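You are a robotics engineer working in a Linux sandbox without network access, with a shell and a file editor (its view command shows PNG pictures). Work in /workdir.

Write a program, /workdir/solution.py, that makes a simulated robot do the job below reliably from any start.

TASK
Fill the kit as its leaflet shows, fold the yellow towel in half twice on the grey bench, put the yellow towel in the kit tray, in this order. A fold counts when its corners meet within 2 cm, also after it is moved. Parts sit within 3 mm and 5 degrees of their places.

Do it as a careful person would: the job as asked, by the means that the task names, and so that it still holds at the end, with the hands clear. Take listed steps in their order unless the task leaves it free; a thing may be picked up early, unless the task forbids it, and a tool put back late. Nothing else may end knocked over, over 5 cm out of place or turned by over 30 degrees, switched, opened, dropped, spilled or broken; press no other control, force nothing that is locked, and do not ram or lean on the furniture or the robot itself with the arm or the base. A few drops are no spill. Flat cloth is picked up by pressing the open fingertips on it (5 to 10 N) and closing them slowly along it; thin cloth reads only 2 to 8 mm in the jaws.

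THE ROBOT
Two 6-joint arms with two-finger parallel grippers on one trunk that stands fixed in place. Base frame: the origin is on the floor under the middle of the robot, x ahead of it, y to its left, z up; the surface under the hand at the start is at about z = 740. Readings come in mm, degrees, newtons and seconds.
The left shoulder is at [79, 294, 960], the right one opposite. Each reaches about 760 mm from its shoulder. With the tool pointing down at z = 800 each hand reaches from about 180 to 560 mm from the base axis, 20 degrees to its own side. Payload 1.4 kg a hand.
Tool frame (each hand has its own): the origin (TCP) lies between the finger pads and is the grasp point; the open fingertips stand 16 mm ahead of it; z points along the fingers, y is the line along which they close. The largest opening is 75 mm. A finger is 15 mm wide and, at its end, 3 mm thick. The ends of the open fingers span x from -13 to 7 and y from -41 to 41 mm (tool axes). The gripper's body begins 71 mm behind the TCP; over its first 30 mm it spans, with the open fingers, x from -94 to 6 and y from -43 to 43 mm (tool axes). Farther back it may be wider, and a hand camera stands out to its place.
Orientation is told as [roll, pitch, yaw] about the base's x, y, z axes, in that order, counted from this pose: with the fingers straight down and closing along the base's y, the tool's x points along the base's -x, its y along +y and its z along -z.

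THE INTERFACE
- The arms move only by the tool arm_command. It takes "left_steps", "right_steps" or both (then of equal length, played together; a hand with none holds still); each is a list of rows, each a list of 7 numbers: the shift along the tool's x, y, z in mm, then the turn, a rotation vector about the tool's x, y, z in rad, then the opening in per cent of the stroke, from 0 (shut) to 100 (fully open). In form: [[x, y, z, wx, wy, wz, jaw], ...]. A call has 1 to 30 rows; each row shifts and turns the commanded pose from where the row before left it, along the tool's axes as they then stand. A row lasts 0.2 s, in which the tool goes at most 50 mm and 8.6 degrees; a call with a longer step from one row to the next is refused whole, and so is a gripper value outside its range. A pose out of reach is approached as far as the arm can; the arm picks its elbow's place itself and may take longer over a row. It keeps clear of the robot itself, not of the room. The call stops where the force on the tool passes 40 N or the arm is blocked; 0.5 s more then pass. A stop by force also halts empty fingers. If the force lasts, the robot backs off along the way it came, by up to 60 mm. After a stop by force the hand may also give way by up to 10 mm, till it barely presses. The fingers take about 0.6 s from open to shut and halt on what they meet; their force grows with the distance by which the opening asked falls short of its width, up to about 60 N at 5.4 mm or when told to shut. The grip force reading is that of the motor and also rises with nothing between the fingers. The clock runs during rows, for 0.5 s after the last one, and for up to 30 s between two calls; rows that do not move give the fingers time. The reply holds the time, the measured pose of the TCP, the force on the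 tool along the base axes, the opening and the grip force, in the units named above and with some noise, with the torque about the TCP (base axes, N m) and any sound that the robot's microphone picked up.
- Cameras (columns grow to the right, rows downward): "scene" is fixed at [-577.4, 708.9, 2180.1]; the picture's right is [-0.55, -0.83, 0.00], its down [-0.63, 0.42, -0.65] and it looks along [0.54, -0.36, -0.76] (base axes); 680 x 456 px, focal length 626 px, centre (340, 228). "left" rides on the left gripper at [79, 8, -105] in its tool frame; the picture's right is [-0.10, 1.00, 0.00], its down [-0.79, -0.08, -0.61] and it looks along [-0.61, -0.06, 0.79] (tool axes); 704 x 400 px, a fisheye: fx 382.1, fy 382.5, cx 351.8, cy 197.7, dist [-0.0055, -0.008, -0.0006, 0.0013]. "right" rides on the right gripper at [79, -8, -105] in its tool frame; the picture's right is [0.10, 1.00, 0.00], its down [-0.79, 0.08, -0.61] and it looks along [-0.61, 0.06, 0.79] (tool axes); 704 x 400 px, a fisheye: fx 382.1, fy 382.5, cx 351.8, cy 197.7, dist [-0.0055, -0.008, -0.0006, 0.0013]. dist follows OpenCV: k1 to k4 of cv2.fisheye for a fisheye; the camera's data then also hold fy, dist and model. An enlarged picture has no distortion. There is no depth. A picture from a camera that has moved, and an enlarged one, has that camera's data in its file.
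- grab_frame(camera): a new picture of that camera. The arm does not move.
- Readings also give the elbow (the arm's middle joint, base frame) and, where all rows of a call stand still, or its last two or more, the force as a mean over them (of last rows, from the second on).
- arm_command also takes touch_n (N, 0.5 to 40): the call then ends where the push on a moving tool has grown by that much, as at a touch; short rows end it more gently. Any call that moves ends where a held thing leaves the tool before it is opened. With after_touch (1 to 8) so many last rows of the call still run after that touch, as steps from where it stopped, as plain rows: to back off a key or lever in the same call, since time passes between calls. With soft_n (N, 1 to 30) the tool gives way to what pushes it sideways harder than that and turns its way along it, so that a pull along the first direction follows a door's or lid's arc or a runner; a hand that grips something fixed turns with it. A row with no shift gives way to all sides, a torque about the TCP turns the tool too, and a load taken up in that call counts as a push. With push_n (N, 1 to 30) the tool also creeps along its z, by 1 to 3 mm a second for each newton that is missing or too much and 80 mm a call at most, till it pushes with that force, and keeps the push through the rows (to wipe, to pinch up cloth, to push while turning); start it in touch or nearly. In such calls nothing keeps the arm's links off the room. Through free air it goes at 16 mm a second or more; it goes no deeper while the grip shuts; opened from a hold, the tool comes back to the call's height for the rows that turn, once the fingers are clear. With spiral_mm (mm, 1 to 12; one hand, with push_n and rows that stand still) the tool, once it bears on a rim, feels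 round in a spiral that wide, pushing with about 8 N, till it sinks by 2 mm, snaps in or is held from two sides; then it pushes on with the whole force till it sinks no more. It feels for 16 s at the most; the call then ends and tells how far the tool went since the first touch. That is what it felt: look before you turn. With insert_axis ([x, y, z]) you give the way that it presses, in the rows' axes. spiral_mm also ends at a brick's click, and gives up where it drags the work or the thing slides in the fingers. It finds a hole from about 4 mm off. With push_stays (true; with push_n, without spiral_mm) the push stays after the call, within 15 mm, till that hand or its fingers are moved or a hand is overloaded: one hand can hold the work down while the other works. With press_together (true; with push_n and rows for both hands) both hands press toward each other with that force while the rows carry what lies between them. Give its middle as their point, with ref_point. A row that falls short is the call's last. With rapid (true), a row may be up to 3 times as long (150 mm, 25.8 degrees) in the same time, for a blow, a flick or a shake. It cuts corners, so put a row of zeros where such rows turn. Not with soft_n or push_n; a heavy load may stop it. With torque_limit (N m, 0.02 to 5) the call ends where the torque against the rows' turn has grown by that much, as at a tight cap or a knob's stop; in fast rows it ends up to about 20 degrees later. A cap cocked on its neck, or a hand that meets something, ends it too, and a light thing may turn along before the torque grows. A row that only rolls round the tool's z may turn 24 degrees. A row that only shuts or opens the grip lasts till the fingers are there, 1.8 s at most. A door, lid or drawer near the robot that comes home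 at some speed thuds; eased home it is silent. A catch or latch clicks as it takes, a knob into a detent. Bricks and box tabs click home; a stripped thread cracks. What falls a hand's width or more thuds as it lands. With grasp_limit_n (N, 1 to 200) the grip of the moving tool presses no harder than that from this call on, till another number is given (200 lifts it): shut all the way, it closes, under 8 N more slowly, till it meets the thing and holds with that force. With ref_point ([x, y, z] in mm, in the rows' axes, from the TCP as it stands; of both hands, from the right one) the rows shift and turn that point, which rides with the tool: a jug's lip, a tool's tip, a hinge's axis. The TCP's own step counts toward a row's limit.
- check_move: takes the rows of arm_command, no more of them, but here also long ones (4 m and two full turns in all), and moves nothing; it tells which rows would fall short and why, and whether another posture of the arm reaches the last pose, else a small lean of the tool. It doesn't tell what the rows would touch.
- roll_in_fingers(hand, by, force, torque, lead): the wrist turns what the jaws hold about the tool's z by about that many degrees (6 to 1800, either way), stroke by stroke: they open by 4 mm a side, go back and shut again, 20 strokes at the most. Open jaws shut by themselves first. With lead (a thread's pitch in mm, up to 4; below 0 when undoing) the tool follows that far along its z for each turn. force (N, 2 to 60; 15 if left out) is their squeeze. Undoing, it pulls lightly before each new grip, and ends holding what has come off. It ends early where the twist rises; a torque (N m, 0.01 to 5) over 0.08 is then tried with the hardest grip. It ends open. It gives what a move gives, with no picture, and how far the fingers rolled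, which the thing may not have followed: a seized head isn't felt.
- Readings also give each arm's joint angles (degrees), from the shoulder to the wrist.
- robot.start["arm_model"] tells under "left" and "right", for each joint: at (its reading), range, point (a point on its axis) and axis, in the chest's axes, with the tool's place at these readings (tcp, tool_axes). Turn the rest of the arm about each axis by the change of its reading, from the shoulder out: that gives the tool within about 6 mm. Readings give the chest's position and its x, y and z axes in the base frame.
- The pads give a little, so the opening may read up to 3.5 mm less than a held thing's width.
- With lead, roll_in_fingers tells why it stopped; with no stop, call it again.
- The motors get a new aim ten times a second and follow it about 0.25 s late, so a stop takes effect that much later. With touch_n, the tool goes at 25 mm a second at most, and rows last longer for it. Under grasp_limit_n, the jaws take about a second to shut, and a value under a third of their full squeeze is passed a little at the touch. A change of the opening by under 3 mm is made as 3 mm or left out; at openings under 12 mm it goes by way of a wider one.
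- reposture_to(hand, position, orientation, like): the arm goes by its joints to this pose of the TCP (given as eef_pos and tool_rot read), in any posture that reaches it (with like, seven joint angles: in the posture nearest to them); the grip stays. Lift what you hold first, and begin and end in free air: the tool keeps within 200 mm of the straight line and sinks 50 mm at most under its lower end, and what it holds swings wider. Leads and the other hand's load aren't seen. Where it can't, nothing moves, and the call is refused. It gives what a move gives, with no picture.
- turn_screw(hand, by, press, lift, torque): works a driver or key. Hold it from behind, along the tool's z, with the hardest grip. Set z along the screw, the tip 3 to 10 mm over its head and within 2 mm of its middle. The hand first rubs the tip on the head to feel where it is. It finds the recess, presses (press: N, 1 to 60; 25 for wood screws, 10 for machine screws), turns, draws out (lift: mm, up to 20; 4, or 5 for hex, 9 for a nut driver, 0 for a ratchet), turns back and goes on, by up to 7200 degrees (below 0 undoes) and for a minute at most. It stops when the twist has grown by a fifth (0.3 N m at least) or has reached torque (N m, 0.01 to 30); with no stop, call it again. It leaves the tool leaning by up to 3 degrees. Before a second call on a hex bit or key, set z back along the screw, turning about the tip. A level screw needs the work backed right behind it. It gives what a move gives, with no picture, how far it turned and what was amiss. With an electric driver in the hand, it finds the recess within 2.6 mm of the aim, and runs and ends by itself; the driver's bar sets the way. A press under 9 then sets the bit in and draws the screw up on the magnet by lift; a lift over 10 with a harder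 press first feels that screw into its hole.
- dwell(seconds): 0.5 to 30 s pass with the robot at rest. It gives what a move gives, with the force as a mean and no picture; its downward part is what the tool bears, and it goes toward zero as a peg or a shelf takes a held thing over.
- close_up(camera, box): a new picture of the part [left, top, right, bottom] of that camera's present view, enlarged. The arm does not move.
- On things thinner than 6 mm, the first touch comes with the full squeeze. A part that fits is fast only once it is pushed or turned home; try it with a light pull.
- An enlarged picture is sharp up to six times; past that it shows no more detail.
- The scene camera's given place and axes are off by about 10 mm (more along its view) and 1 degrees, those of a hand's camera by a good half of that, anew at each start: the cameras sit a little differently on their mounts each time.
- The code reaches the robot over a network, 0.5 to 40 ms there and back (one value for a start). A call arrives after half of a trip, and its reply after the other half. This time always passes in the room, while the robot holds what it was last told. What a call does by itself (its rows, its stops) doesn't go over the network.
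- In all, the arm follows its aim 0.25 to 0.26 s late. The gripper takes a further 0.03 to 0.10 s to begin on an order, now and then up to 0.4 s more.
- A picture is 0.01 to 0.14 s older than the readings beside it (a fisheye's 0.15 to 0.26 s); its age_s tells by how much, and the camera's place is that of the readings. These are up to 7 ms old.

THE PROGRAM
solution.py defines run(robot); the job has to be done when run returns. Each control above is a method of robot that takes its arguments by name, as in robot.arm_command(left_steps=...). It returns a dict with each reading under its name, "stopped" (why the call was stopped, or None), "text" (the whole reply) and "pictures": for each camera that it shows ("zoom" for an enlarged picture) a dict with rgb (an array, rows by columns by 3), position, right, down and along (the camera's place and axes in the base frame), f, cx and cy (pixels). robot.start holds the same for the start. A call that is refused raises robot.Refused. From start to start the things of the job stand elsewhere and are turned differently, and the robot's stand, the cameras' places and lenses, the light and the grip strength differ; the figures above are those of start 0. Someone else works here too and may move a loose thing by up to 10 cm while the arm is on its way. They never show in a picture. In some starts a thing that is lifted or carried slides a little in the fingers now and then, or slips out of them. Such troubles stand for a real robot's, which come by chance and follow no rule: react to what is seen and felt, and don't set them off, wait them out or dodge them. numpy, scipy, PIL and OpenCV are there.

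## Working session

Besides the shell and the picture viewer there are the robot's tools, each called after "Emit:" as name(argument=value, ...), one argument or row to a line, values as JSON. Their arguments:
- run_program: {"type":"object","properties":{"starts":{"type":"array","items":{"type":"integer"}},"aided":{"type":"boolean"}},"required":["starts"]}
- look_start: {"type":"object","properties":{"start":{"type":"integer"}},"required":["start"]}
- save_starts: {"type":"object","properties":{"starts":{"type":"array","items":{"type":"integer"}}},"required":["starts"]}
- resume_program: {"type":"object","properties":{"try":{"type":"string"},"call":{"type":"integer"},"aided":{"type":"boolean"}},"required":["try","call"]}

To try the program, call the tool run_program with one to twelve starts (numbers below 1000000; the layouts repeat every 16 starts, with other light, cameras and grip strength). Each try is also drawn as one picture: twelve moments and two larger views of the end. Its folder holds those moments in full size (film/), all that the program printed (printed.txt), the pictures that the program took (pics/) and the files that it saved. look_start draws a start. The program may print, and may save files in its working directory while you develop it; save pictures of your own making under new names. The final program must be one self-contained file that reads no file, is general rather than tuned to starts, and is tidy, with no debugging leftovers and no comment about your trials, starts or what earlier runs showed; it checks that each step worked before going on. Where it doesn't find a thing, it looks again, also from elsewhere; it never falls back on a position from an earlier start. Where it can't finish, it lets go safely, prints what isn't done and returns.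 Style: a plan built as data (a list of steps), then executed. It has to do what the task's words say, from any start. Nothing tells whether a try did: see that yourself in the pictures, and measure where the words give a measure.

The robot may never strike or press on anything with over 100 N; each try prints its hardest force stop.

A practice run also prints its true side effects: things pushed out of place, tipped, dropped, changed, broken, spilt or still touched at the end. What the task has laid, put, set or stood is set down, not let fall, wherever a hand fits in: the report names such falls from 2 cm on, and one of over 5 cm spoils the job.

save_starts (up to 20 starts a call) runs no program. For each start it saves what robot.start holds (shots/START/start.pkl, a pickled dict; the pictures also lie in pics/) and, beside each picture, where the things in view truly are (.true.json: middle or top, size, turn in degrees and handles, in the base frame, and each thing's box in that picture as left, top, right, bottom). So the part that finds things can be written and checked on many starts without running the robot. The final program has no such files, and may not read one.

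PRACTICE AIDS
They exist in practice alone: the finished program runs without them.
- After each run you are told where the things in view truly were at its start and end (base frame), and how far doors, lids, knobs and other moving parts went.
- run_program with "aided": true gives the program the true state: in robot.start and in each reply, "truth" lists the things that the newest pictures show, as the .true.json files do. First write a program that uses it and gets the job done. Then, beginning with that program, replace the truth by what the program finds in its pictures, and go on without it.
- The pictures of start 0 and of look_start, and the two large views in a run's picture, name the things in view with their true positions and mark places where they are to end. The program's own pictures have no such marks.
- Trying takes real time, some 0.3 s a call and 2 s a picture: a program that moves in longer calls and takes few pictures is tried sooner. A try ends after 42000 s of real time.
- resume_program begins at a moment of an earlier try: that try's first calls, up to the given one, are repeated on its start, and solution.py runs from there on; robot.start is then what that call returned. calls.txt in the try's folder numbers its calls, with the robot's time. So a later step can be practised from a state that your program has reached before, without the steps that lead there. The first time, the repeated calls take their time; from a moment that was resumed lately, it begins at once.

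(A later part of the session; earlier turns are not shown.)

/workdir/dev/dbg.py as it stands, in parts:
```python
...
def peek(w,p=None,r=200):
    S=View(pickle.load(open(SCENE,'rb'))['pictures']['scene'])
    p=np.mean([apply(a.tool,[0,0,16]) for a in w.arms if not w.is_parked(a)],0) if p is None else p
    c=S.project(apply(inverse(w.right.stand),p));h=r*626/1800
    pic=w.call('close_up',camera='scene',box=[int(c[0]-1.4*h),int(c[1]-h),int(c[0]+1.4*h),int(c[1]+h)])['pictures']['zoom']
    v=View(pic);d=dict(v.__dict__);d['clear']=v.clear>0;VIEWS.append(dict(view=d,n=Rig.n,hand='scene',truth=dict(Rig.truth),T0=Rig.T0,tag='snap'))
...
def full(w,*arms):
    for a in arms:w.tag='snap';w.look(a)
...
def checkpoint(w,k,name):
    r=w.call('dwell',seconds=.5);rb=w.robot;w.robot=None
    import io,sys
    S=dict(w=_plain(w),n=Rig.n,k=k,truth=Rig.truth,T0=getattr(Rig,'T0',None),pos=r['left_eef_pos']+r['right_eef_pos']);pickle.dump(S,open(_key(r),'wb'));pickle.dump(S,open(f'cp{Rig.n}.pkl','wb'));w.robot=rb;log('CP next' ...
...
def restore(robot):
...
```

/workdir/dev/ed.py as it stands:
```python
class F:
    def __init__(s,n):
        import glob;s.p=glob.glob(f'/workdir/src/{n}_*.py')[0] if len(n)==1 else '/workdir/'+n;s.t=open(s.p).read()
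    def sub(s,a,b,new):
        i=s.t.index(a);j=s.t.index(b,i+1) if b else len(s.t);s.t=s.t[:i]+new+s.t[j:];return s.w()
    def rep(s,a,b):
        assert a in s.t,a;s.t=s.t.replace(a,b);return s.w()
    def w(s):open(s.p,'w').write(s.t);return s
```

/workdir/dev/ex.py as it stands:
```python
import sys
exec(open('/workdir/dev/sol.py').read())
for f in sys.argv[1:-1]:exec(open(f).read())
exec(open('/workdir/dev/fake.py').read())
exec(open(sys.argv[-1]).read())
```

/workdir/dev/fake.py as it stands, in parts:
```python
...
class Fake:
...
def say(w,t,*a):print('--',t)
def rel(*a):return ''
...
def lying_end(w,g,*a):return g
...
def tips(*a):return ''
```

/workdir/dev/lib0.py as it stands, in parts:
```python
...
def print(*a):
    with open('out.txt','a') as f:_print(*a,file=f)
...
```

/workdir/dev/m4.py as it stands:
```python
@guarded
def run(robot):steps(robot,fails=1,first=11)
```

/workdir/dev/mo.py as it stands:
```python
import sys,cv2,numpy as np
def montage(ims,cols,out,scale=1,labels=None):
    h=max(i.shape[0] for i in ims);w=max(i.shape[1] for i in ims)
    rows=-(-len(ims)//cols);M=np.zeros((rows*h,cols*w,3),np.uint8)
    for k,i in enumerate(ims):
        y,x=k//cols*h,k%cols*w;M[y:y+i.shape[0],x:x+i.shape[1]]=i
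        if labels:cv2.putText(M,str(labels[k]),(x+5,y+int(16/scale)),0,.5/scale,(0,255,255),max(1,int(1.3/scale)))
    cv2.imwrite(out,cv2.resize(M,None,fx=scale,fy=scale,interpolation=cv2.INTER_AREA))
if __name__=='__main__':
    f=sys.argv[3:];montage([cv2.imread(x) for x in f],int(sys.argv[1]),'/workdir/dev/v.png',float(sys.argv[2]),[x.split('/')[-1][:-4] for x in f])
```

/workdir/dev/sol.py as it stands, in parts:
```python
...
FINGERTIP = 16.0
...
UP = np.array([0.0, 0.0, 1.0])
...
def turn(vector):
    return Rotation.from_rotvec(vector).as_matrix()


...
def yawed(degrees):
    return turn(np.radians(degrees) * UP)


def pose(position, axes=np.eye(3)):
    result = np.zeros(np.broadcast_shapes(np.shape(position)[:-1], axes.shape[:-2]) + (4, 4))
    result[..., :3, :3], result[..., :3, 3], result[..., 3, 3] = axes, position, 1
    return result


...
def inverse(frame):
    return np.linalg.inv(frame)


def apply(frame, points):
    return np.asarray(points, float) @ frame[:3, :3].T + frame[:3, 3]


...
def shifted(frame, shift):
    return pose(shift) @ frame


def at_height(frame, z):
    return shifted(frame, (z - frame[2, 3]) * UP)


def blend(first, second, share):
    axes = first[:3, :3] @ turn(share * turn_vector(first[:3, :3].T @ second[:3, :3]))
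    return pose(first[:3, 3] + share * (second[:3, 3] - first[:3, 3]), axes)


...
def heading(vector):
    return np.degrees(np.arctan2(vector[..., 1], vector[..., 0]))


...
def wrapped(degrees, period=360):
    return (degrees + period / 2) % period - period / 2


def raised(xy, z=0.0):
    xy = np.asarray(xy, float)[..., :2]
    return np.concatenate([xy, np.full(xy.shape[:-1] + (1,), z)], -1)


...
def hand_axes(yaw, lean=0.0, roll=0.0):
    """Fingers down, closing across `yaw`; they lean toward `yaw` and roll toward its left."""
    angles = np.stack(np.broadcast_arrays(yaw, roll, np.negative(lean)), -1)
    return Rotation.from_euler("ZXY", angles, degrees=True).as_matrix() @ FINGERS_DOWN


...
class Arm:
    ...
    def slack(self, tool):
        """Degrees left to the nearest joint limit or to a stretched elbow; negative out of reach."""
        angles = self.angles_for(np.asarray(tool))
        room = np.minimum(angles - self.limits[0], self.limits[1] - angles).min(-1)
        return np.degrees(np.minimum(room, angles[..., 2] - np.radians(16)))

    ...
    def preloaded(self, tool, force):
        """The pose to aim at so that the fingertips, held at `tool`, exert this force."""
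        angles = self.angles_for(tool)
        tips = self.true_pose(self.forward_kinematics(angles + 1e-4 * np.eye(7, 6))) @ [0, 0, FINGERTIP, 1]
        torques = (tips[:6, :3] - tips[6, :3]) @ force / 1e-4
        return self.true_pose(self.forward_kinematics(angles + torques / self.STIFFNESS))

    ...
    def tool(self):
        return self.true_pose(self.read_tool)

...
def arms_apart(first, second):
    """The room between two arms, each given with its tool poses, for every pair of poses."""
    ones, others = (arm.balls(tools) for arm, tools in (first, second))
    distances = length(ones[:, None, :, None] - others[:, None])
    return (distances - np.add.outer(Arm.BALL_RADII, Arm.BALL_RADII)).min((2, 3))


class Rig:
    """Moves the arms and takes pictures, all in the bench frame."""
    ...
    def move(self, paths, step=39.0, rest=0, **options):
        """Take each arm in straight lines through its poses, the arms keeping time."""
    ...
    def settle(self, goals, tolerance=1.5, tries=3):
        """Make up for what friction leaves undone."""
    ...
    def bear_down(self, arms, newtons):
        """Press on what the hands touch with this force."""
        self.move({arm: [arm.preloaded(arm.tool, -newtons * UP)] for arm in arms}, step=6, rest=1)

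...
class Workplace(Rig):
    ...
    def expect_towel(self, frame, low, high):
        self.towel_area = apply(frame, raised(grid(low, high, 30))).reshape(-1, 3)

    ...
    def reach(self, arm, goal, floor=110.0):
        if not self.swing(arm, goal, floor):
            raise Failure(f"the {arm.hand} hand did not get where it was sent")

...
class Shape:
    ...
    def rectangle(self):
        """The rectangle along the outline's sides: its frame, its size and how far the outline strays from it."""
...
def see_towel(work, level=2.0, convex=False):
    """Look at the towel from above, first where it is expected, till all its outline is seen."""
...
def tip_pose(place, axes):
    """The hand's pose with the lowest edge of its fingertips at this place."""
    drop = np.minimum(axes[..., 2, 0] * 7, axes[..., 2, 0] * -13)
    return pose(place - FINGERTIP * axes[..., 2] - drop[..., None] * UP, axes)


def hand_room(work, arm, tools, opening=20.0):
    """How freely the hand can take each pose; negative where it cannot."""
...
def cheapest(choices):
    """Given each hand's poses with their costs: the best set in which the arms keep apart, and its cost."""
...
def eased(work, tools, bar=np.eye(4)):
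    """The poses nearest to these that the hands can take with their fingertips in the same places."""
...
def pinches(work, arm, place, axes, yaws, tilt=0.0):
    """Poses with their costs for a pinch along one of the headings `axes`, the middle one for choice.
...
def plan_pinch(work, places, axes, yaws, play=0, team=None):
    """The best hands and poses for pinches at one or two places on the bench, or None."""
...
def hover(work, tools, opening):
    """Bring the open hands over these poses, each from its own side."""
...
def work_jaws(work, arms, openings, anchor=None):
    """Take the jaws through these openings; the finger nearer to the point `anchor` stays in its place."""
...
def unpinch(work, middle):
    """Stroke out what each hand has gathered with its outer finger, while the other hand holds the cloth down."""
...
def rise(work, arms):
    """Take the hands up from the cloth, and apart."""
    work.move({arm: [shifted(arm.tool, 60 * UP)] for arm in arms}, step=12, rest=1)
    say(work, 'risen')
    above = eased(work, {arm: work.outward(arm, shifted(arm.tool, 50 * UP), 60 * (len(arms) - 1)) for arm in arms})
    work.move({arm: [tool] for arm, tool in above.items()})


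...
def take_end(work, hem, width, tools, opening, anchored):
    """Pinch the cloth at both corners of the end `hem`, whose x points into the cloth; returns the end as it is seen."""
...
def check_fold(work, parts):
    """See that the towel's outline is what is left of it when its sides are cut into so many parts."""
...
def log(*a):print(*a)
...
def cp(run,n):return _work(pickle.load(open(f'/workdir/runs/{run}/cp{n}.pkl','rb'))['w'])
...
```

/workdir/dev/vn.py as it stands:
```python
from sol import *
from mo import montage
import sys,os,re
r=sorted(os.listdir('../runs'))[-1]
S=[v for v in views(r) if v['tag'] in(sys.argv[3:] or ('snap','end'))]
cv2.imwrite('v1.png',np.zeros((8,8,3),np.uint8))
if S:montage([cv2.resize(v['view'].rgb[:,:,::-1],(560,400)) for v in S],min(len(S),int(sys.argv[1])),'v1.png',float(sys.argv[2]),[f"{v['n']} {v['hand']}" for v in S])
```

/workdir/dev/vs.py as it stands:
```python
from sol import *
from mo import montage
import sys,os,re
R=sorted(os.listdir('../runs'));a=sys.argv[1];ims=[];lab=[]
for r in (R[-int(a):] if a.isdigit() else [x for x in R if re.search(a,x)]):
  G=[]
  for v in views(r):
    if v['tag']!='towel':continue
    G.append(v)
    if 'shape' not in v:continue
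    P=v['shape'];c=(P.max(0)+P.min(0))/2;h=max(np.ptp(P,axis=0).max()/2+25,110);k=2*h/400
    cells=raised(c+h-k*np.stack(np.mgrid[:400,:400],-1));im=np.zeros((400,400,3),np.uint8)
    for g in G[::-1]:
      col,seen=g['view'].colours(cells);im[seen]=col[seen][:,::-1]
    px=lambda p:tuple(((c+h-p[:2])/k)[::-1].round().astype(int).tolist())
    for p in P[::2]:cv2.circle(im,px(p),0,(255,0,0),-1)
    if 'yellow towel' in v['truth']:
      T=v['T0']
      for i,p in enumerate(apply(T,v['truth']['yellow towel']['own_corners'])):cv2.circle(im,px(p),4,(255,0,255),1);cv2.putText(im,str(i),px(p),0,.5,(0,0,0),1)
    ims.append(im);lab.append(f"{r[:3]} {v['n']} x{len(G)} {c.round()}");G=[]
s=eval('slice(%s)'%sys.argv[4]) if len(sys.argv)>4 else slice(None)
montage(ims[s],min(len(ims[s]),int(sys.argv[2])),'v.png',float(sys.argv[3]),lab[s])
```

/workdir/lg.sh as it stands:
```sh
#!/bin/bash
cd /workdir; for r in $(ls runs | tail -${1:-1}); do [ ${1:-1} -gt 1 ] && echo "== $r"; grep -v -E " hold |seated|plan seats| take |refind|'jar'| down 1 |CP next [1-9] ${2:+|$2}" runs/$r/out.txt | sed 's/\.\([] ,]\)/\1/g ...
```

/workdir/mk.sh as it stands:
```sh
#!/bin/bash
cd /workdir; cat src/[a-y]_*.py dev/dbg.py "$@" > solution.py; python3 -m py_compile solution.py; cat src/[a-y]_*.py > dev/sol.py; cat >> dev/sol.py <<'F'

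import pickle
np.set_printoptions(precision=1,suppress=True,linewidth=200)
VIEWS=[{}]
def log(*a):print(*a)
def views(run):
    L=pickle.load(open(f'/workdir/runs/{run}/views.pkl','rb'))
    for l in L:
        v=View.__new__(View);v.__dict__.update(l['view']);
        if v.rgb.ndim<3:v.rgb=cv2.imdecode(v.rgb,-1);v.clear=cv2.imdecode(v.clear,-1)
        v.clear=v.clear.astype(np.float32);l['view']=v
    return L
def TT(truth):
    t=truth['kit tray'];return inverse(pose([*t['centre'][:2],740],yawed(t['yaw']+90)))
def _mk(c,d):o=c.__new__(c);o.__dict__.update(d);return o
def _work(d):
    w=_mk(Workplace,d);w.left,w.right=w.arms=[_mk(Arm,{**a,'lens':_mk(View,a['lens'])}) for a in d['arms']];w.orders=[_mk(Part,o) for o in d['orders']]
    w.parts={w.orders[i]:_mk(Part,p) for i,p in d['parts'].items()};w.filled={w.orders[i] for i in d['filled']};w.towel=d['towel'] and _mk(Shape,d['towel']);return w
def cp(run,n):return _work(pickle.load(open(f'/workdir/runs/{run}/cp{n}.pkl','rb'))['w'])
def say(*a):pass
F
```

Emit:
resume_program(
  try="092_start0",
  call=346,
  aided=true,
)

```text
start 0: the program ran to its end; ended at 815 s after 31 calls; force stops 0; side effects: none; picture: runs/100_start0/film.png
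truly, at the start (base frame, mm): red plum stamp middle [372.0, -189.0, 760.0], turned 6.0 degrees; blue wave stamp middle [398.0, -303.0, 760.0], turned 167.0 degrees; green pine stamp middle [606.0, -168.0, 760.0], turned 37.0 degrees; purple iris stamp middle [316.0, -292.0, 760.0], turned 147.0 degrees; red ink jar middle [464.0, -340.0, 760.0], turned 137.0 degrees; blue ink jar middle [444.0, -231.0, 760.0], turned 59.0 degrees; green ink jar middle [509.0, -223.0, 760.0], turned 87.0 degrees; yellow towel middle [476.0, 320.0, 761.0], its own corners [[503.0, 335.0, 741.0], [512.0, 238.0, 748.0], [498.0, 262.0, 789.0], [377.0, 364.0, 741.0]], 28% lying open; grey bench top [585.0, 180.0, 740.0], turned 90.0 degrees; kit tray top [499.0, -5.0, 745.0], turned 90.0 degrees; kit tray middle [445.0, -5.0, 753.0], turned -90.0 degrees
truly, at the end (base frame, mm): red plum stamp middle [316.0, -224.0, 765.0], turned -91.0 degrees; blue wave stamp middle [315.0, -276.0, 765.0], turned -91.0 degrees; green pine stamp middle [314.0, -328.0, 765.0], turned -91.0 degrees; purple iris stamp middle [312.0, -380.0, 765.0], turned -91.0 degrees; red ink jar middle [367.0, -239.0, 765.0], turned -121.0 degrees; blue ink jar middle [366.0, -303.0, 765.0], turned 56.0 degrees; green ink jar middle [363.0, -367.0, 765.0], turned 115.0 degrees; yellow towel middle [433.0, 120.0, 743.0], its own corners [[503.0, 286.0, 743.0], [507.0, 290.0, 741.0], [511.0, -47.0, 741.0], [499.0, -48.0, 743.0]], 52% lying open; grey bench top [585.0, 180.0, 740.0], turned 90.0 degrees; kit tray top [504.0, -306.0, 745.0], turned 89.0 degrees; kit tray middle [450.0, -305.0, 753.0], turned -91.0 degrees; kit leaflet middle [786.0, 47.0, 873.0], turned -83.0 degrees
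```

```bash
cd /workdir && ./lg.sh 1 "left the tool" 200; cd dev; python3 vs.py 1 3 1; python3 vn.py 4 0.6
```

```text
346: edge ['left', 0, 12, 'right', 0, 18]
352: lying end [-1.1 -0.1 -0.3] 22062 0.35 0.00 [133.6 234.2 0]
352: [[3,-165,6],[319,-162,10],[315,170,1],[-2,165,3]]
356: shut 2.6, 2 2.8, 2 [[131,197,1],[-180,235,10],[-180,-101,1],[130,-62,1]]
356: [[17, -113, 2], [18, 112, 2]] [[2,-129,1],[314,-164,10],[310,172,1],[1,130,1]]
358: hung 2.6, 317 2.8, 320 [[191,244,319],[133,290,29],[123,-41,29],[190,16,323]]
358: [[-22,-120,319],[36,-165,29],[44,166,29],[-22,108,323]]
359: over 2.6, 19 2.8, 23 [[2,244,2],[63,290,1],[63,-44,1],[1,11,4]]
361: lying end [-3.3 -0 -0.3] 14667 0.47 0.01 [67.5 290.7 0]
361: [[65,-119,2],[4,-165,1],[3,169,1],[65,114,4]]
364: [[16, -113, 5], [19, 113, 6]] [[2,-126,2],[-3,-166,1],[1,170,1],[8,129,2]]
365: roll [-1.4, -2.4]
366: roll [-3.6, -2.4] [[53, 255, 7], [45, 13, 3]]
366: unpinched 53.8, 7 2.8, 3 [[66,287,4],[70,294,1],[65,-45,1],[57,-4,2]]
367: roll [-3.3, 0.1]
368: roll [-3.3, 1.9] [[52, 254, 5], [45, -2, 6]]
368: unpinched 53.8, 5 53.5, 6 [[66,287,4],[70,294,1],[65,-46,1],[56,-42,4]]
369: risen 54.0, 64 53.8, 69 [[58,291,3],[62,295,1],[66,-42,1],[54,-43,3]]
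371: CP next 12 fold_once t 798.9 133
376: shape 0.5 [-13 125] 0 [155 333] 3 [3, 3, 3, 3] [[58,291,3],[62,295,1],[66,-42,1],[54,-43,3]]
376: FAIL check the first fold the towel's corners do not meet
377: CP next 10 check_fold t 815.5 145
377: real time 145
```

```bash
cd /workdir/dev; python3 - <<'E'
from ed import F
i=F('i')
i.rep("            work.towel_size = work.towel.rectangle()[1]\n","")
i.sub("def check_fold","    if excess.min()",'''def check_fold(work, layers):
    """See that the towel's outline is the rectangle that the last fold should have left."""
    see_towel(work, 1.0 + layers)
    _, size, stray = work.towel.rectangle()
    excess = size - work.towel_size
''')
i.rep("    unpinch(work, end[:3, 3])\n    rise(work, work.arms)\n","    unpinch(work, end[:3, 3])\n    rise(work, work.arms)\n    work.towel_size = size / [2, 1]\n")
i.rep("np.arange(6, 44, 6))\n    rise(work, work.arms)\n","np.arange(6, 44, 6))\n    rise(work, work.arms)\n    work.towel_size = size[::-1] / [2, 1]\n")
i.rep("abs(size - work.towel_size.mean() / 2).max() > 22","abs(size[::-1] - work.towel_size).max() > 18")
F('j').rep("((2, 1),)","(2,)").rep("((2, 2),)","(4,)")
E
cd ..; printf '@guarded\ndef run(robot):steps(robot,fails=1,first=13)\n' > dev/m4.py; ./mk.sh dev/m4.py
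```

```text
(no output)
```

Emit:
resume_program(
  try="100_start0",
  call=377,
  aided=true,
)

```text
start 0: the program ran to its end; ended at 915 s after 35 calls; force stops 0; side effects: none; picture: runs/101_start0/film.png
truly, at the start (base frame, mm): red plum stamp middle [372.0, -189.0, 760.0], turned 6.0 degrees; blue wave stamp middle [398.0, -303.0, 760.0], turned 167.0 degrees; green pine stamp middle [606.0, -168.0, 760.0], turned 37.0 degrees; purple iris stamp middle [316.0, -292.0, 760.0], turned 147.0 degrees; red ink jar middle [464.0, -340.0, 760.0], turned 137.0 degrees; blue ink jar middle [444.0, -231.0, 760.0], turned 59.0 degrees; green ink jar middle [509.0, -223.0, 760.0], turned 87.0 degrees; yellow towel middle [476.0, 320.0, 761.0], its own corners [[503.0, 335.0, 741.0], [512.0, 238.0, 748.0], [498.0, 262.0, 789.0], [377.0, 364.0, 741.0]], 28% lying open; grey bench top [585.0, 180.0, 740.0], turned 90.0 degrees; kit tray top [499.0, -5.0, 745.0], turned 90.0 degrees; kit tray middle [445.0, -5.0, 753.0], turned -90.0 degrees
truly, at the end (base frame, mm): red plum stamp middle [316.0, -224.0, 765.0], turned -91.0 degrees; blue wave stamp middle [315.0, -276.0, 765.0], turned -91.0 degrees; green pine stamp middle [314.0, -328.0, 765.0], turned -91.0 degrees; purple iris stamp middle [312.0, -380.0, 765.0], turned -91.0 degrees; red ink jar middle [367.0, -239.0, 765.0], turned -121.0 degrees; blue ink jar middle [366.0, -303.0, 765.0], turned 56.0 degrees; green ink jar middle [363.0, -367.0, 765.0], turned 115.0 degrees; yellow towel middle [419.0, -7.0, 749.0], its own corners [[457.0, 102.0, 741.0], [519.0, 64.0, 746.0], [456.0, 77.0, 743.0], [452.0, 72.0, 746.0]], 28% lying open; grey bench top [585.0, 180.0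, 740.0], turned 90.0 degrees; kit tray top [504.0, -306.0, 745.0], turned 89.0 degrees; kit tray middle [450.0, -305.0, 753.0], turned -91.0 degrees; kit leaflet middle [786.0, 47.0, 873.0], turned -83.0 degrees
```

```bash
cd /workdir && ./lg.sh 1 "left the tool" 200; cd dev; python3 vs.py 1 3 1; python3 vn.py 4 0.6
```

```text
377: edge ['left', -45, 18, 'right', 38, 36]
382: lying end [-0.8 1.2 -1.5] 10850 0.27 0.00 [65.3 -44 0]
382: [[335,-65,3],[339,-69,1],[2,-78,1],[1,-66,3]]
390: shut 3.2, 0 2.5, 1 [[61,276,3],[67,279,1],[54,-36,1],[44,-27,2]]
390: [[16, -58, -0], [18, 65, 1]] [[320,-68,3],[323,-74,1],[8,-66,1],[17,-56,2]]
392: hung 2.8, 338 2.4, 330 [113,130,26] [[-27,8,14],[16,-23,309],[19,-14,315]] SPREAD 316
392: [[37,-95,40],[12,-82,26],[-3,-64,341],[1,-56,335]]
394: over 2.8, 20 2.4, 17 [[-8,99,1],[43,62,3],[-42,79,19],[-47,69,20]]
396: lying end [-0.4 3.4 -1.8] 8850 0.36 0.15 [24.4 107.5 0]
396: [[33,-76,1],[-9,-29,3],[71,-63,19],[78,-54,20]]
401: [[14, -56, 6], [17, 65, 7]] [[5,-80,1],[-45,-41,3],[10,-60,5],[18,-51,7]]
404: risen 42.1, 65 42.0, 64 [[12,107,1],[74,69,6],[11,82,3],[7,77,6]]
406: CP next 14 fold_again t 892.0 364
411: shape 0.27 [-20 0] 18 [186 156] 26 [10, 22, 23, 29] [[12,107,1],[74,69,6],[11,82,3],[7,77,6]]
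411: FAIL check the second fold the towel's corners do not meet
412: CP next 10 check_fold t 915.4 379
412: real time 379
```

View /workdir/dev/v1.png

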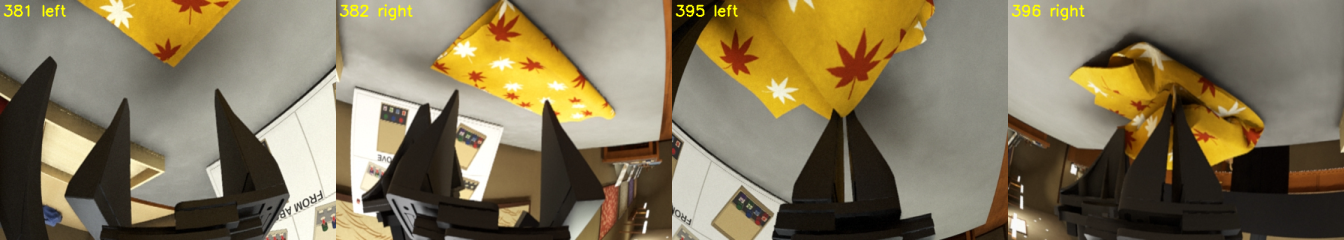

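View /workdir/dev/v.png

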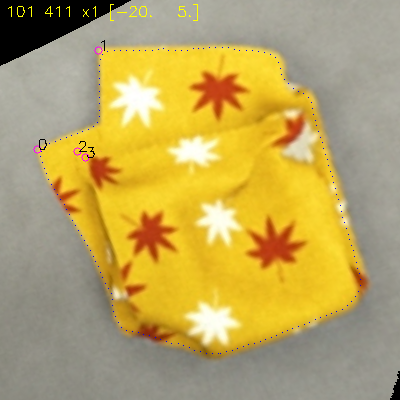

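```bash
cd /workdir && cat > dev/n1.py <<'E'
def fold2(work,L=(45,0,-50),R=(45,30,0)):
    frame, size, _ = work.towel.rectangle()
    hem, yaws = frame @ pose([0, -size[1] / 2, 0], yawed(90)), heading(frame[:3, 0]) + np.array([-45, 45])
    places = apply(hem, [[18, 18 - size[0] / 2, 0], [22, size[0] / 2 - 22, 0]])
    hem = take_end(work, hem, size[0], plan_pinch(work, places, yaws + 90, yaws, team=work.arms), 72, False)
    end = frame @ pose([0, size[1] / 2, 0], yawed(-90))
    first = {a: a.tool @ pose(FINGERTIP * UP) for a in work.arms}
    grips = {a: pose((inverse(hem) @ first[a])[:3, 3] * [1, -1, 0], yawed(90) @ hand_axes(*v)) for a, v in zip(work.arms, (L, R))}
    def go(stations, *args):
        S = [eased(work, {a: pose(raised(blend(first[a], end @ grips[a], s)[:3, 3], z), blend(first[a], end @ grips[a], t)[:3, :3]) @ pose(-FINGERTIP * UP) for a in work.arms}) for s, t, z in stations]
        work.move({a: [s[a] for s in S] for a in work.arms}, *args)
    go([(.02, 0, 30), (.14, .1, 85), (.35, .3, 125), (.55, .5, 135)], 15, 1)
    say(work,'top');log(rel(end));peek(work)
    go([(.75, .75, 110), (.88, .9, 65), (.93, 1, 35)], 15, 2)
    say(work,'over');peek(work)
    end = lying_end(work, end, size[0]);log(rel(end))
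    go([(1, 1, 12)], 8, 1)
    work.settle({a: a.aim for a in work.arms})
    log(tips(work,end),rel(end));peek(work,None,120)
    work_jaws(work, work.arms, np.arange(6, 34, 6),end[:3,3]-500*UP);log(rel(end))
    rise(work, work.arms);log(rel(end));peek(work,end[:3,3],120)
    work.expect_towel(end, [-30, -110], [200, 110])
    see_towel(work,5)
E
cat > dev/n2.py <<'E'
@guarded
def run(robot):
    w,k=restore(robot);Rig.k=0
    fold2(w);checkpoint(w,15,'fold2')
E
echo "def peek(*a):pass" >> dev/fake.py
./mk.sh dev/n1.py dev/n2.py; cd dev; cat > t1.py <<'E'
w=cp('095_start0',375);w.robot=Fake(w);say=lambda *a:0
fold2(w)
E
python3 ex.py n1.py t1.py | grep -v '^ *$' | tail -9
```

```text
25 apart 26 | [ 56  37 137] j[ 24 -19  27] sl 30 rm 5 | [-69  37 133] j[36 -1 -3] sl 34 rm -2
20 apart -19 | [ 56 151  36] j[ 75 -34  59] sl 19 rm 10 | [-68 153  34] j[ 36  -5 -11] sl 45 rm 10
5 apart 33 | [ 57 172  10] j[ 74 -34  56] sl 27 rm 4 | [-70 172  10] j[ 37  -6 -12] sl 38 rm 10
2 apart 31 | [ 54 169  15] j[ 74 -34  56] sl 28 rm 10 | [-66 172  15] j[ 38  -6 -12] sl 38 rm 10
2 apart 37 | [ 56 173   9] j[ 74 -34  56] sl 28 rm 4 | [-71 171   8] j[ 37  -6 -12] sl 39 rm 10
3 apart 32 | [ 54 169  15] j[ 74 -34  56] sl 28 rm 8 | [-67 171  12] j[ 38  -6 -12] sl 38 rm 10
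5 apart 29 | [ 66 162  12] j[ 78 -34  57] sl 23 rm 6 | [-79 183  12] j[ 39  -7 -14] sl 36 rm 10
6 apart 17 | [ 68 160  77] j[ 86 -35  57] sl 16 rm 10 | [-79 185  77] j[ 49  -7 -14] sl 31 rm 10
3 apart 52 | [ 66 221 129] j[ 86 -34  49] sl 16 rm 10 | [-79 122 128] j[ 48  -5 -10] sl 38 rm 10
```

```bash
cd /workdir && sed -i 's/L=(45,0,-50),R=(45,30,0)/L=(20,-10,-35),R=(0,25,20)/' dev/n1.py && ./mk.sh dev/n1.py dev/n2.py; cd dev; python3 ex.py n1.py t1.py | grep -v '^ *$' | tail -9 | head -3; cat > t2.py <<'E'
w=cp('095_start0',375)
for L in ((-90,45,0),(-90,45,20),(-45,40,0),(-45,40,-30),(0,0,-45),(0,-15,-45),(20,-10,-35),(45,0,0),(45,-15,-15)):
  o=[]
  l=tip_pose(np.array([57,170,8.]),hand_axes(*L))[None]
  for R in ((0,25,20),(-30,15,30),(45,30,0),(90,22,-18),(135,0,-28)):
    r=tip_pose(np.array([-66,170,8.]),hand_axes(*R))[None];o.append((round(arms_apart((w.left,l),(w.right,r))[0,0]),round(w.right.slack(r)[0])))
  print(L,round(hand_room(w,w.left,l)[0]),o)
E
python3 ex.py t2.py
```

```text
25 apart 26 | [ 54  38 136] j[ 57 -22  12] sl 30 rm 5 | [-69  37 133] j[ 33  -3 -26] sl 34 rm -2
15 apart 34 | [ 56 151  34] j[ 60 -37  21] sl 40 rm 10 | [-68 153  34] j[ 30  -9 -58] sl 54 rm 10
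5 apart 43 | [ 57 172  10] j[ 59 -38  18] sl 40 rm 10 | [-70 172  10] j[ 31 -10 -59] sl 48 rm 10
(-90, 45, 0) 10 [(41, 49), (63, 30), (39, 39), (43, 39), (73, 45)]
(-90, 45, 20) 9 [(8, 49), (38, 30), (4, 39), (10, 39), (37, 45)]
(-45, 40, 0) 10 [(-7, 49), (15, 30), (-29, 39), (-24, 39), (10, 45)]
(-45, 40, -30) 10 [(61, 49), (85, 30), (46, 39), (45, 39), (72, 45)]
(0, 0, -45) 9 [(77, 49), (81, 30), (38, 39), (38, 39), (53, 45)]
(0, -15, -45) -18 [(49, 49), (61, 30), (25, 39), (8, 39), (8, 45)]
(20, -10, -35) 10 [(44, 49), (64, 30), (11, 39), (20, 39), (60, 45)]
(45, 0, 0) 10 [(-8, 49), (5, 30), (15, 39), (21, 39), (23, 45)]
(45, -15, -15) 10 [(8, 49), (35, 30), (-6, 39), (41, 39), (60, 45)]
```

Emit:
resume_program(
  try="095_start0",
  call=375,
  aided=true,
)

```text
start 0: the program ran to its end; ended at 874 s after 30 calls; force stops 0; side effects: none; picture: runs/102_start0/film.png
truly, at the start (base frame, mm): red plum stamp middle [372.0, -189.0, 760.0], turned 6.0 degrees; blue wave stamp middle [398.0, -303.0, 760.0], turned 167.0 degrees; green pine stamp middle [606.0, -168.0, 760.0], turned 37.0 degrees; purple iris stamp middle [316.0, -292.0, 760.0], turned 147.0 degrees; red ink jar middle [464.0, -340.0, 760.0], turned 137.0 degrees; blue ink jar middle [444.0, -231.0, 760.0], turned 59.0 degrees; green ink jar middle [509.0, -223.0, 760.0], turned 87.0 degrees; yellow towel middle [476.0, 320.0, 761.0], its own corners [[503.0, 335.0, 741.0], [512.0, 238.0, 748.0], [498.0, 262.0, 789.0], [377.0, 364.0, 741.0]], 28% lying open; grey bench top [585.0, 180.0, 740.0], turned 90.0 degrees; kit tray top [499.0, -5.0, 745.0], turned 90.0 degrees; kit tray middle [445.0, -5.0, 753.0], turned -90.0 degrees
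truly, at the end (base frame, mm): red plum stamp middle [316.0, -224.0, 765.0], turned -91.0 degrees; blue wave stamp middle [315.0, -276.0, 765.0], turned -91.0 degrees; green pine stamp middle [314.0, -328.0, 765.0], turned -91.0 degrees; purple iris stamp middle [312.0, -380.0, 765.0], turned -91.0 degrees; red ink jar middle [367.0, -239.0, 765.0], turned -121.0 degrees; blue ink jar middle [366.0, -303.0, 765.0], turned 56.0 degrees; green ink jar middle [363.0, -367.0, 765.0], turned 115.0 degrees; yellow towel middle [441.0, 116.0, 748.0], its own corners [[523.0, 171.0, 743.0], [529.0, 171.0, 741.0], [500.0, 126.0, 747.0], [501.0, 161.0, 754.0]], 22% lying open; grey bench top [585.0, 180.0, 740.0], turned 90.0 degrees; kit tray top [504.0, -306.0, 745.0], turned 89.0 degrees; kit leaflet middle [786.0, 47.0, 873.0], turned -83.0 degrees; kit tray middle [450.0, -305.0, 753.0], turned -91.0 degrees
```

```bash
cd /workdir && ./lg.sh 1 "left the tool" 200; cd dev; python3 vs.py 1 3 1; python3 vn.py 4 0.7
```

```text
375: edge ['left', -45, 36, 'right', 45, 36]
380: lying end [1.2 -3 -0.7] 10698 0.26 0.00 [79.3 -146.3 0]
380: [[338,-67,3],[338,-72,1],[0,-77,1],[10,-74,4]]
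387: shut 3.8, 0 2.4, 2 [[75,181,3],[80,182,1],[73,-137,2],[60,-128,3]]
387: [[22, -52, 0], [15, 66, 2]] [[327,-69,3],[328,-74,1],[9,-71,2],[18,-58,3]]
388: top 3.4, 131 2.3, 130 [[75,179,3],[80,179,1],[58,30,120],[49,35,128]]
388: [[11,77,3],[11,82,1],[159,59,120],[154,50,128]]
390: over 3.4, 34 2.3, 29 [80,179,1] [[-5,0,2],[-24,-36,20],[-32,-32,31]] SPREAD 55
393: lying end [6.2 0.4 -1.6] 7517 0.19 0.01 [-78.7 185.3 0]
393: [[2,76,3],[2,81,1],[39,58,21],[35,50,32]]
396: [[21, 51, 13], [14, -66, 12]] [[3,76,8],[2,82,1],[29,55,3],[23,52,12]]
398: [[4,79,3],[5,85,1],[49,56,6],[37,41,18]]
399: risen 29.8, 80 29.8, 65 [84,176,1] [[-6,0,2],[-29,-45,6],[-28,-10,13]] SPREAD 54
400: [[5,79,3],[5,85,1],[51,58,7],[16,58,14]]
404: shape 0.22 [-3 113] -5 [158 142] 14 [1, 6, 4, 5] [84,176,1] [[-6,0,2],[-29,-45,6],[-28,-10,13]] SPREAD 54
405: CP next 15 fold2 t 874.5 122
405: real time 122
```

View /workdir/dev/v1.png

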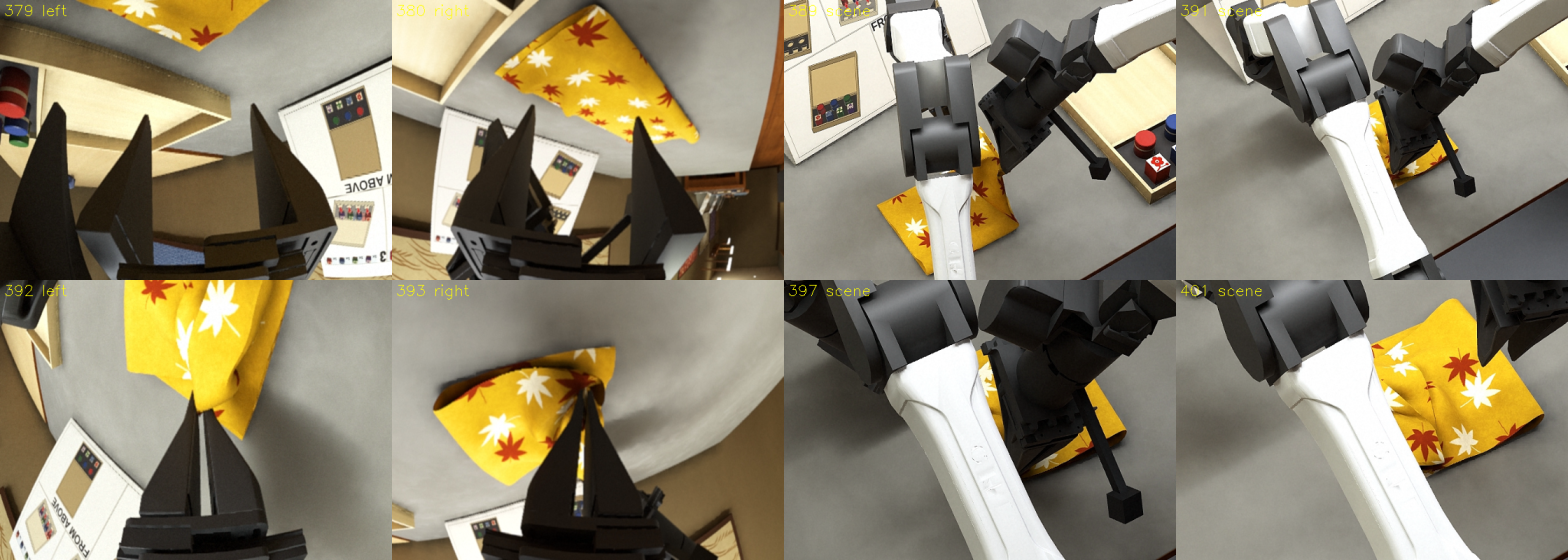

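View /workdir/dev/v.png

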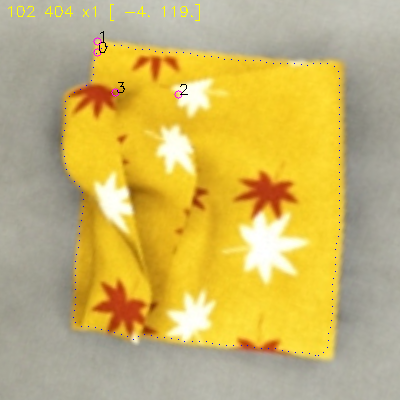

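```bash
cd /workdir && cat >> dev/n1.py <<'E'
def smooth(work,end,hold,strokes):
    left,right=work.arms;axis=heading(end[:3,0])
    pin,_=cheapest({right:pinches(work,right,apply(end,[hold,0,0]),axis+np.arange(0,91,10),axis+135)})
    hover(work,pin,0);work.move({right:[shifted(pin[right],5*UP)]},step=10);work.bear_down([right],12)
    for k,(a,b) in enumerate(strokes):
        a,b=apply(end,raised([a,b],5));ax=hand_axes(heading(b-a)-90,0,-20)
        A,B=tip_pose(a,ax),tip_pose(b,ax)
        left.jaw=0
        if k==0:work.reach(left,shifted(B,60*UP),100)
        work.move({left:[shifted(A,40*UP)]});work.move({left:[A]},step=10);work.bear_down([left],3)
        work.move({left:[left.preloaded(at_height(B,left.tool[2,3]-2),-3*UP)]},step=8,rest=1)
        log(tips(work,end),rel(end));work.move({left:[shifted(B,40*UP)]},step=15,rest=1);full(work,right)
    rise(work,work.arms)
E
cat > dev/n2.py <<'E'
@guarded
def run(robot):
    w,k=restore(robot);Rig.k=0
    end=pose([2,182,0],yawed(-94))
    smooth(w,end,118,[((80,0),(-75,0)),((60,30),(-65,85)),((60,-30),(-65,-85))]);w.expect_towel(end, [-80, -110], [200, 110]);see_towel(w,5)
E
./mk.sh dev/n1.py dev/n2.py
```

```text
(no output)
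```

Emit:
resume_program(
  try="102_start0",
  call=405,
  aided=true,
)

```text
start 0: the program ran to its end; ended at 942 s after 33 calls; force stops 0; side effects: none; picture: runs/103_start0/film.png
truly, at the start (base frame, mm): red plum stamp middle [372.0, -189.0, 760.0], turned 6.0 degrees; blue wave stamp middle [398.0, -303.0, 760.0], turned 167.0 degrees; green pine stamp middle [606.0, -168.0, 760.0], turned 37.0 degrees; purple iris stamp middle [316.0, -292.0, 760.0], turned 147.0 degrees; red ink jar middle [464.0, -340.0, 760.0], turned 137.0 degrees; blue ink jar middle [444.0, -231.0, 760.0], turned 59.0 degrees; green ink jar middle [509.0, -223.0, 760.0], turned 87.0 degrees; yellow towel middle [476.0, 320.0, 761.0], its own corners [[503.0, 335.0, 741.0], [512.0, 238.0, 748.0], [498.0, 262.0, 789.0], [377.0, 364.0, 741.0]], 28% lying open; grey bench top [585.0, 180.0, 740.0], turned 90.0 degrees; kit tray top [499.0, -5.0, 745.0], turned 90.0 degrees; kit tray middle [445.0, -5.0, 753.0], turned -90.0 degrees
truly, at the end (base frame, mm): red plum stamp middle [316.0, -224.0, 765.0], turned -91.0 degrees; blue wave stamp middle [315.0, -276.0, 765.0], turned -91.0 degrees; green pine stamp middle [314.0, -328.0, 765.0], turned -91.0 degrees; purple iris stamp middle [312.0, -380.0, 765.0], turned -91.0 degrees; red ink jar middle [367.0, -239.0, 765.0], turned -121.0 degrees; blue ink jar middle [366.0, -303.0, 765.0], turned 56.0 degrees; green ink jar middle [363.0, -367.0, 765.0], turned 115.0 degrees; yellow towel middle [436.0, 101.0, 747.0], its own corners [[523.0, 152.0, 743.0], [527.0, 152.0, 741.0], [499.0, 98.0, 747.0], [502.0, 138.0, 756.0]], 23% lying open; grey bench top [585.0, 180.0, 740.0], turned 90.0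 degrees; kit tray top [504.0, -306.0, 745.0], turned 89.0 degrees; kit tray middle [450.0, -305.0, 753.0], turned -91.0 degrees
```

```bash
cd /workdir && ./lg.sh 1 "left the tool" 200; cd dev; python3 vs.py 1 3 1; python3 vn.py 3 0.7; python3 -c "
import cv2,numpy as np
a,b=cv2.imread('v1.png'),cv2.imread('v.png');cv2.imwrite('v.png',np.hstack([a,cv2.resize(b,(a.shape[0]*b.shape[1]//b.shape[0],a.shape[0]))]))"
```

```text
407: RESYNC 15.59, 1.75
415: REACH ['left hand o: row 4 row 4: the arm would meet the other arm; short by 28.0 mm and 1.0 degrees'] [[18, -41, 65, 61, -21, 13], [-44, -18, 36, 68, 1, 1]] [[-13.2]]
416: REACH ['left hand o: row 1 row 1: the arm would meet the other arm; short by 12.0 mm and 1.0 degrees'] [[18, -36, 67, 55, -21, 13], [-44, -18, 36, 68, 1, 1]] [[-27.5]]
418: [[-79, -2, 30], [121, -9, 3]] [[2,77,3],[1,82,1],[57,61,7],[17,61,13]]
421: REACH ['left hand o: row 3 row 3: the arm would meet the other arm; short by 7.0 mm and 1.0 degrees'] [[17, -23, 31, 87, -21, -13], [-44, -18, 36, 68, 1, 1]] [[-11.3]]
422: REACH ['left hand o: row 1 row 1: the arm would meet the other arm; short by 11.0 mm and 2.0 degrees'] [[17, -20, 35, 80, -21, -13], [-44, -18, 36, 68, 1, 1]] [[-6]]
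424: [[-64, 42, 1], [121, -9, 3]] [[2,77,3],[1,82,1],[57,61,7],[17,61,13]]
427: REACH ['left hand o: row 7 row 7: the arm would meet the other arm; short by 8.0 mm and 3.0 degrees'] [[16, -55, 91, 43, -18, 35], [-44, -18, 36, 68, 1, 1]] [[5.2]]
428: REACH ['left hand o: row 1 row 1: the arm would meet the other arm; short by 8.0 mm and 2.0 degrees'] [[16, -49, 92, 36, -18, 35], [-44, -18, 36, 68, 1, 1]] [[-4.5]]
430: [[-67, -88, 21], [121, -9, 3]] [[2,77,3],[1,82,1],[59,61,7],[18,58,16]]
433: risen 0.0, 107 0.0, 59 [82,157,1] [[-4,0,2],[-28,-54,6],[-25,-14,15]] SPREAD 61
438: shape 0.23 [-10 100] -10 [158 146] 10 [2, 5, 4, 5] [82,157,1] [[-4,0,2],[-28,-54,6],[-25,-14,15]] SPREAD 61
438: real time 260
```

View /workdir/dev/v.png

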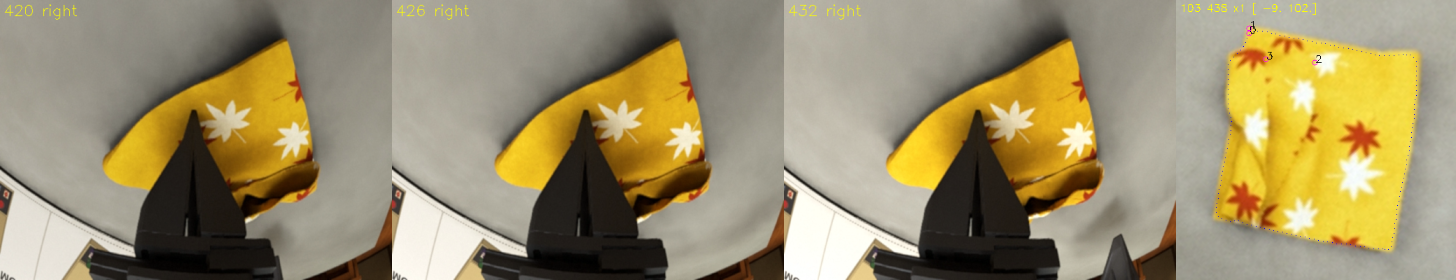

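```bash
cd /workdir/dev && python3 - <<'E'
from ed import F
n=F('dev/n1.py')
n.rep("pin,_=cheapest({right:pinches(work,right,apply(end,[hold,0,0]),axis+np.arange(0,91,10),axis+135)})","pin={right:tip_pose(apply(end,[hold,0,0]),hand_axes(axis+80,15,42))}")
n.rep("hand_axes(heading(b-a)-90,0,-20)","turn(np.radians(-28)*end[:3,1])@hand_axes(axis+90+wrapped(heading(b-a)-axis-180)/2)")
F('h').rep('''    """Take the hands up from the cloth, and apart."""
''','''    """Take the hands up from the cloth, and apart."""
    work.move({arm: [arm.tool] for arm in arms}, step=12)
''')
E
cd ..; ./mk.sh dev/n1.py dev/n2.py; cd dev; cat > t1.py <<'E'
w=cp('102_start0',405);w.robot=Fake(w);say=lambda *a:0
end=pose([2,182,0],yawed(-94))
smooth(w,end,118,[((80,0),(-75,0)),((60,30),(-65,85)),((60,-30),(-65,-85))])
E
python3 ex.py n1.py t1.py | grep -v '^ *$' | awk '{printf $3" "}'; cat > vv.sh <<'E'
cd /workdir/dev; python3 vs.py 1 3 1; python3 vn.py ${1:-3} ${2:-0.7}; python3 -c "
import cv2,numpy as np
a,b=cv2.imread('v1.png'),cv2.imread('v.png');cv2.imwrite('v.png',np.hstack([a,cv2.resize(b,(a.shape[0]*b.shape[1]//b.shape[0],a.shape[0]))]))"
E
chmod +x vv.sh
```

```text
437 590 351 359 365 377 396 178 29 17 17 17 175 53 42 43 43 165 53 44 47 47 182 183 183 224 
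```

Emit:
resume_program(
  try="102_start0",
  call=405,
  aided=true,
)

```text
start 0: the program ran to its end; ended at 950 s after 34 calls; force stops 0; side effects: none; picture: runs/104_start0/film.png
truly, at the start (base frame, mm): red plum stamp middle [372.0, -189.0, 760.0], turned 6.0 degrees; blue wave stamp middle [398.0, -303.0, 760.0], turned 167.0 degrees; green pine stamp middle [606.0, -168.0, 760.0], turned 37.0 degrees; purple iris stamp middle [316.0, -292.0, 760.0], turned 147.0 degrees; red ink jar middle [464.0, -340.0, 760.0], turned 137.0 degrees; blue ink jar middle [444.0, -231.0, 760.0], turned 59.0 degrees; green ink jar middle [509.0, -223.0, 760.0], turned 87.0 degrees; yellow towel middle [476.0, 320.0, 761.0], its own corners [[503.0, 335.0, 741.0], [512.0, 238.0, 748.0], [498.0, 262.0, 789.0], [377.0, 364.0, 741.0]], 28% lying open; grey bench top [585.0, 180.0, 740.0], turned 90.0 degrees; kit tray top [499.0, -5.0, 745.0], turned 90.0 degrees; kit tray middle [445.0, -5.0, 753.0], turned -90.0 degrees
truly, at the end (base frame, mm): red plum stamp middle [316.0, -224.0, 765.0], turned -91.0 degrees; blue wave stamp middle [315.0, -276.0, 765.0], turned -91.0 degrees; green pine stamp middle [314.0, -328.0, 765.0], turned -91.0 degrees; purple iris stamp middle [312.0, -380.0, 765.0], turned -91.0 degrees; red ink jar middle [367.0, -239.0, 765.0], turned -121.0 degrees; blue ink jar middle [366.0, -303.0, 765.0], turned 56.0 degrees; green ink jar middle [363.0, -367.0, 765.0], turned 115.0 degrees; yellow towel middle [443.0, 125.0, 744.0], its own corners [[522.0, 175.0, 743.0], [527.0, 175.0, 741.0], [517.0, 219.0, 744.0], [514.0, 224.0, 745.0]], 28% lying open; grey bench top [585.0, 180.0, 740.0], turned 90.0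 degrees; kit tray top [504.0, -306.0, 745.0], turned 89.0 degrees; kit tray middle [450.0, -305.0, 753.0], turned -91.0 degrees
```

```bash
cd /workdir && ./lg.sh 1 "left the tool" 160; dev/vv.sh
```

```text
407: RESYNC 15.52, 1.73
418: [[-71, 1, 1], [121, -6, 0]] [[-3,75,3],[-4,80,1],[-44,69,6],[-51,62,5]]
424: [[-62, 83, 2], [121, -6, 0]] [[-4,76,3],[-5,80,1],[-45,78,3],[-53,64,5]]
430: [[-63, -81, 2], [121, -6, 0]] [[-4,76,3],[-5,80,1],[-48,67,4],[-53,63,5]]
434: risen 0.0, 113 0.0, 59 [82,180,1] [[-5,0,2],[-10,44,3],[-13,49,4]] SPREAD 51
439: shape 0.28 [-3 136] -2 [159 183] 8 [6, 3, 7, 0] [82,180,1] [[-5,0,2],[-10,44,3],[-13,49,4]] SPREAD 51
439: real time 150
```

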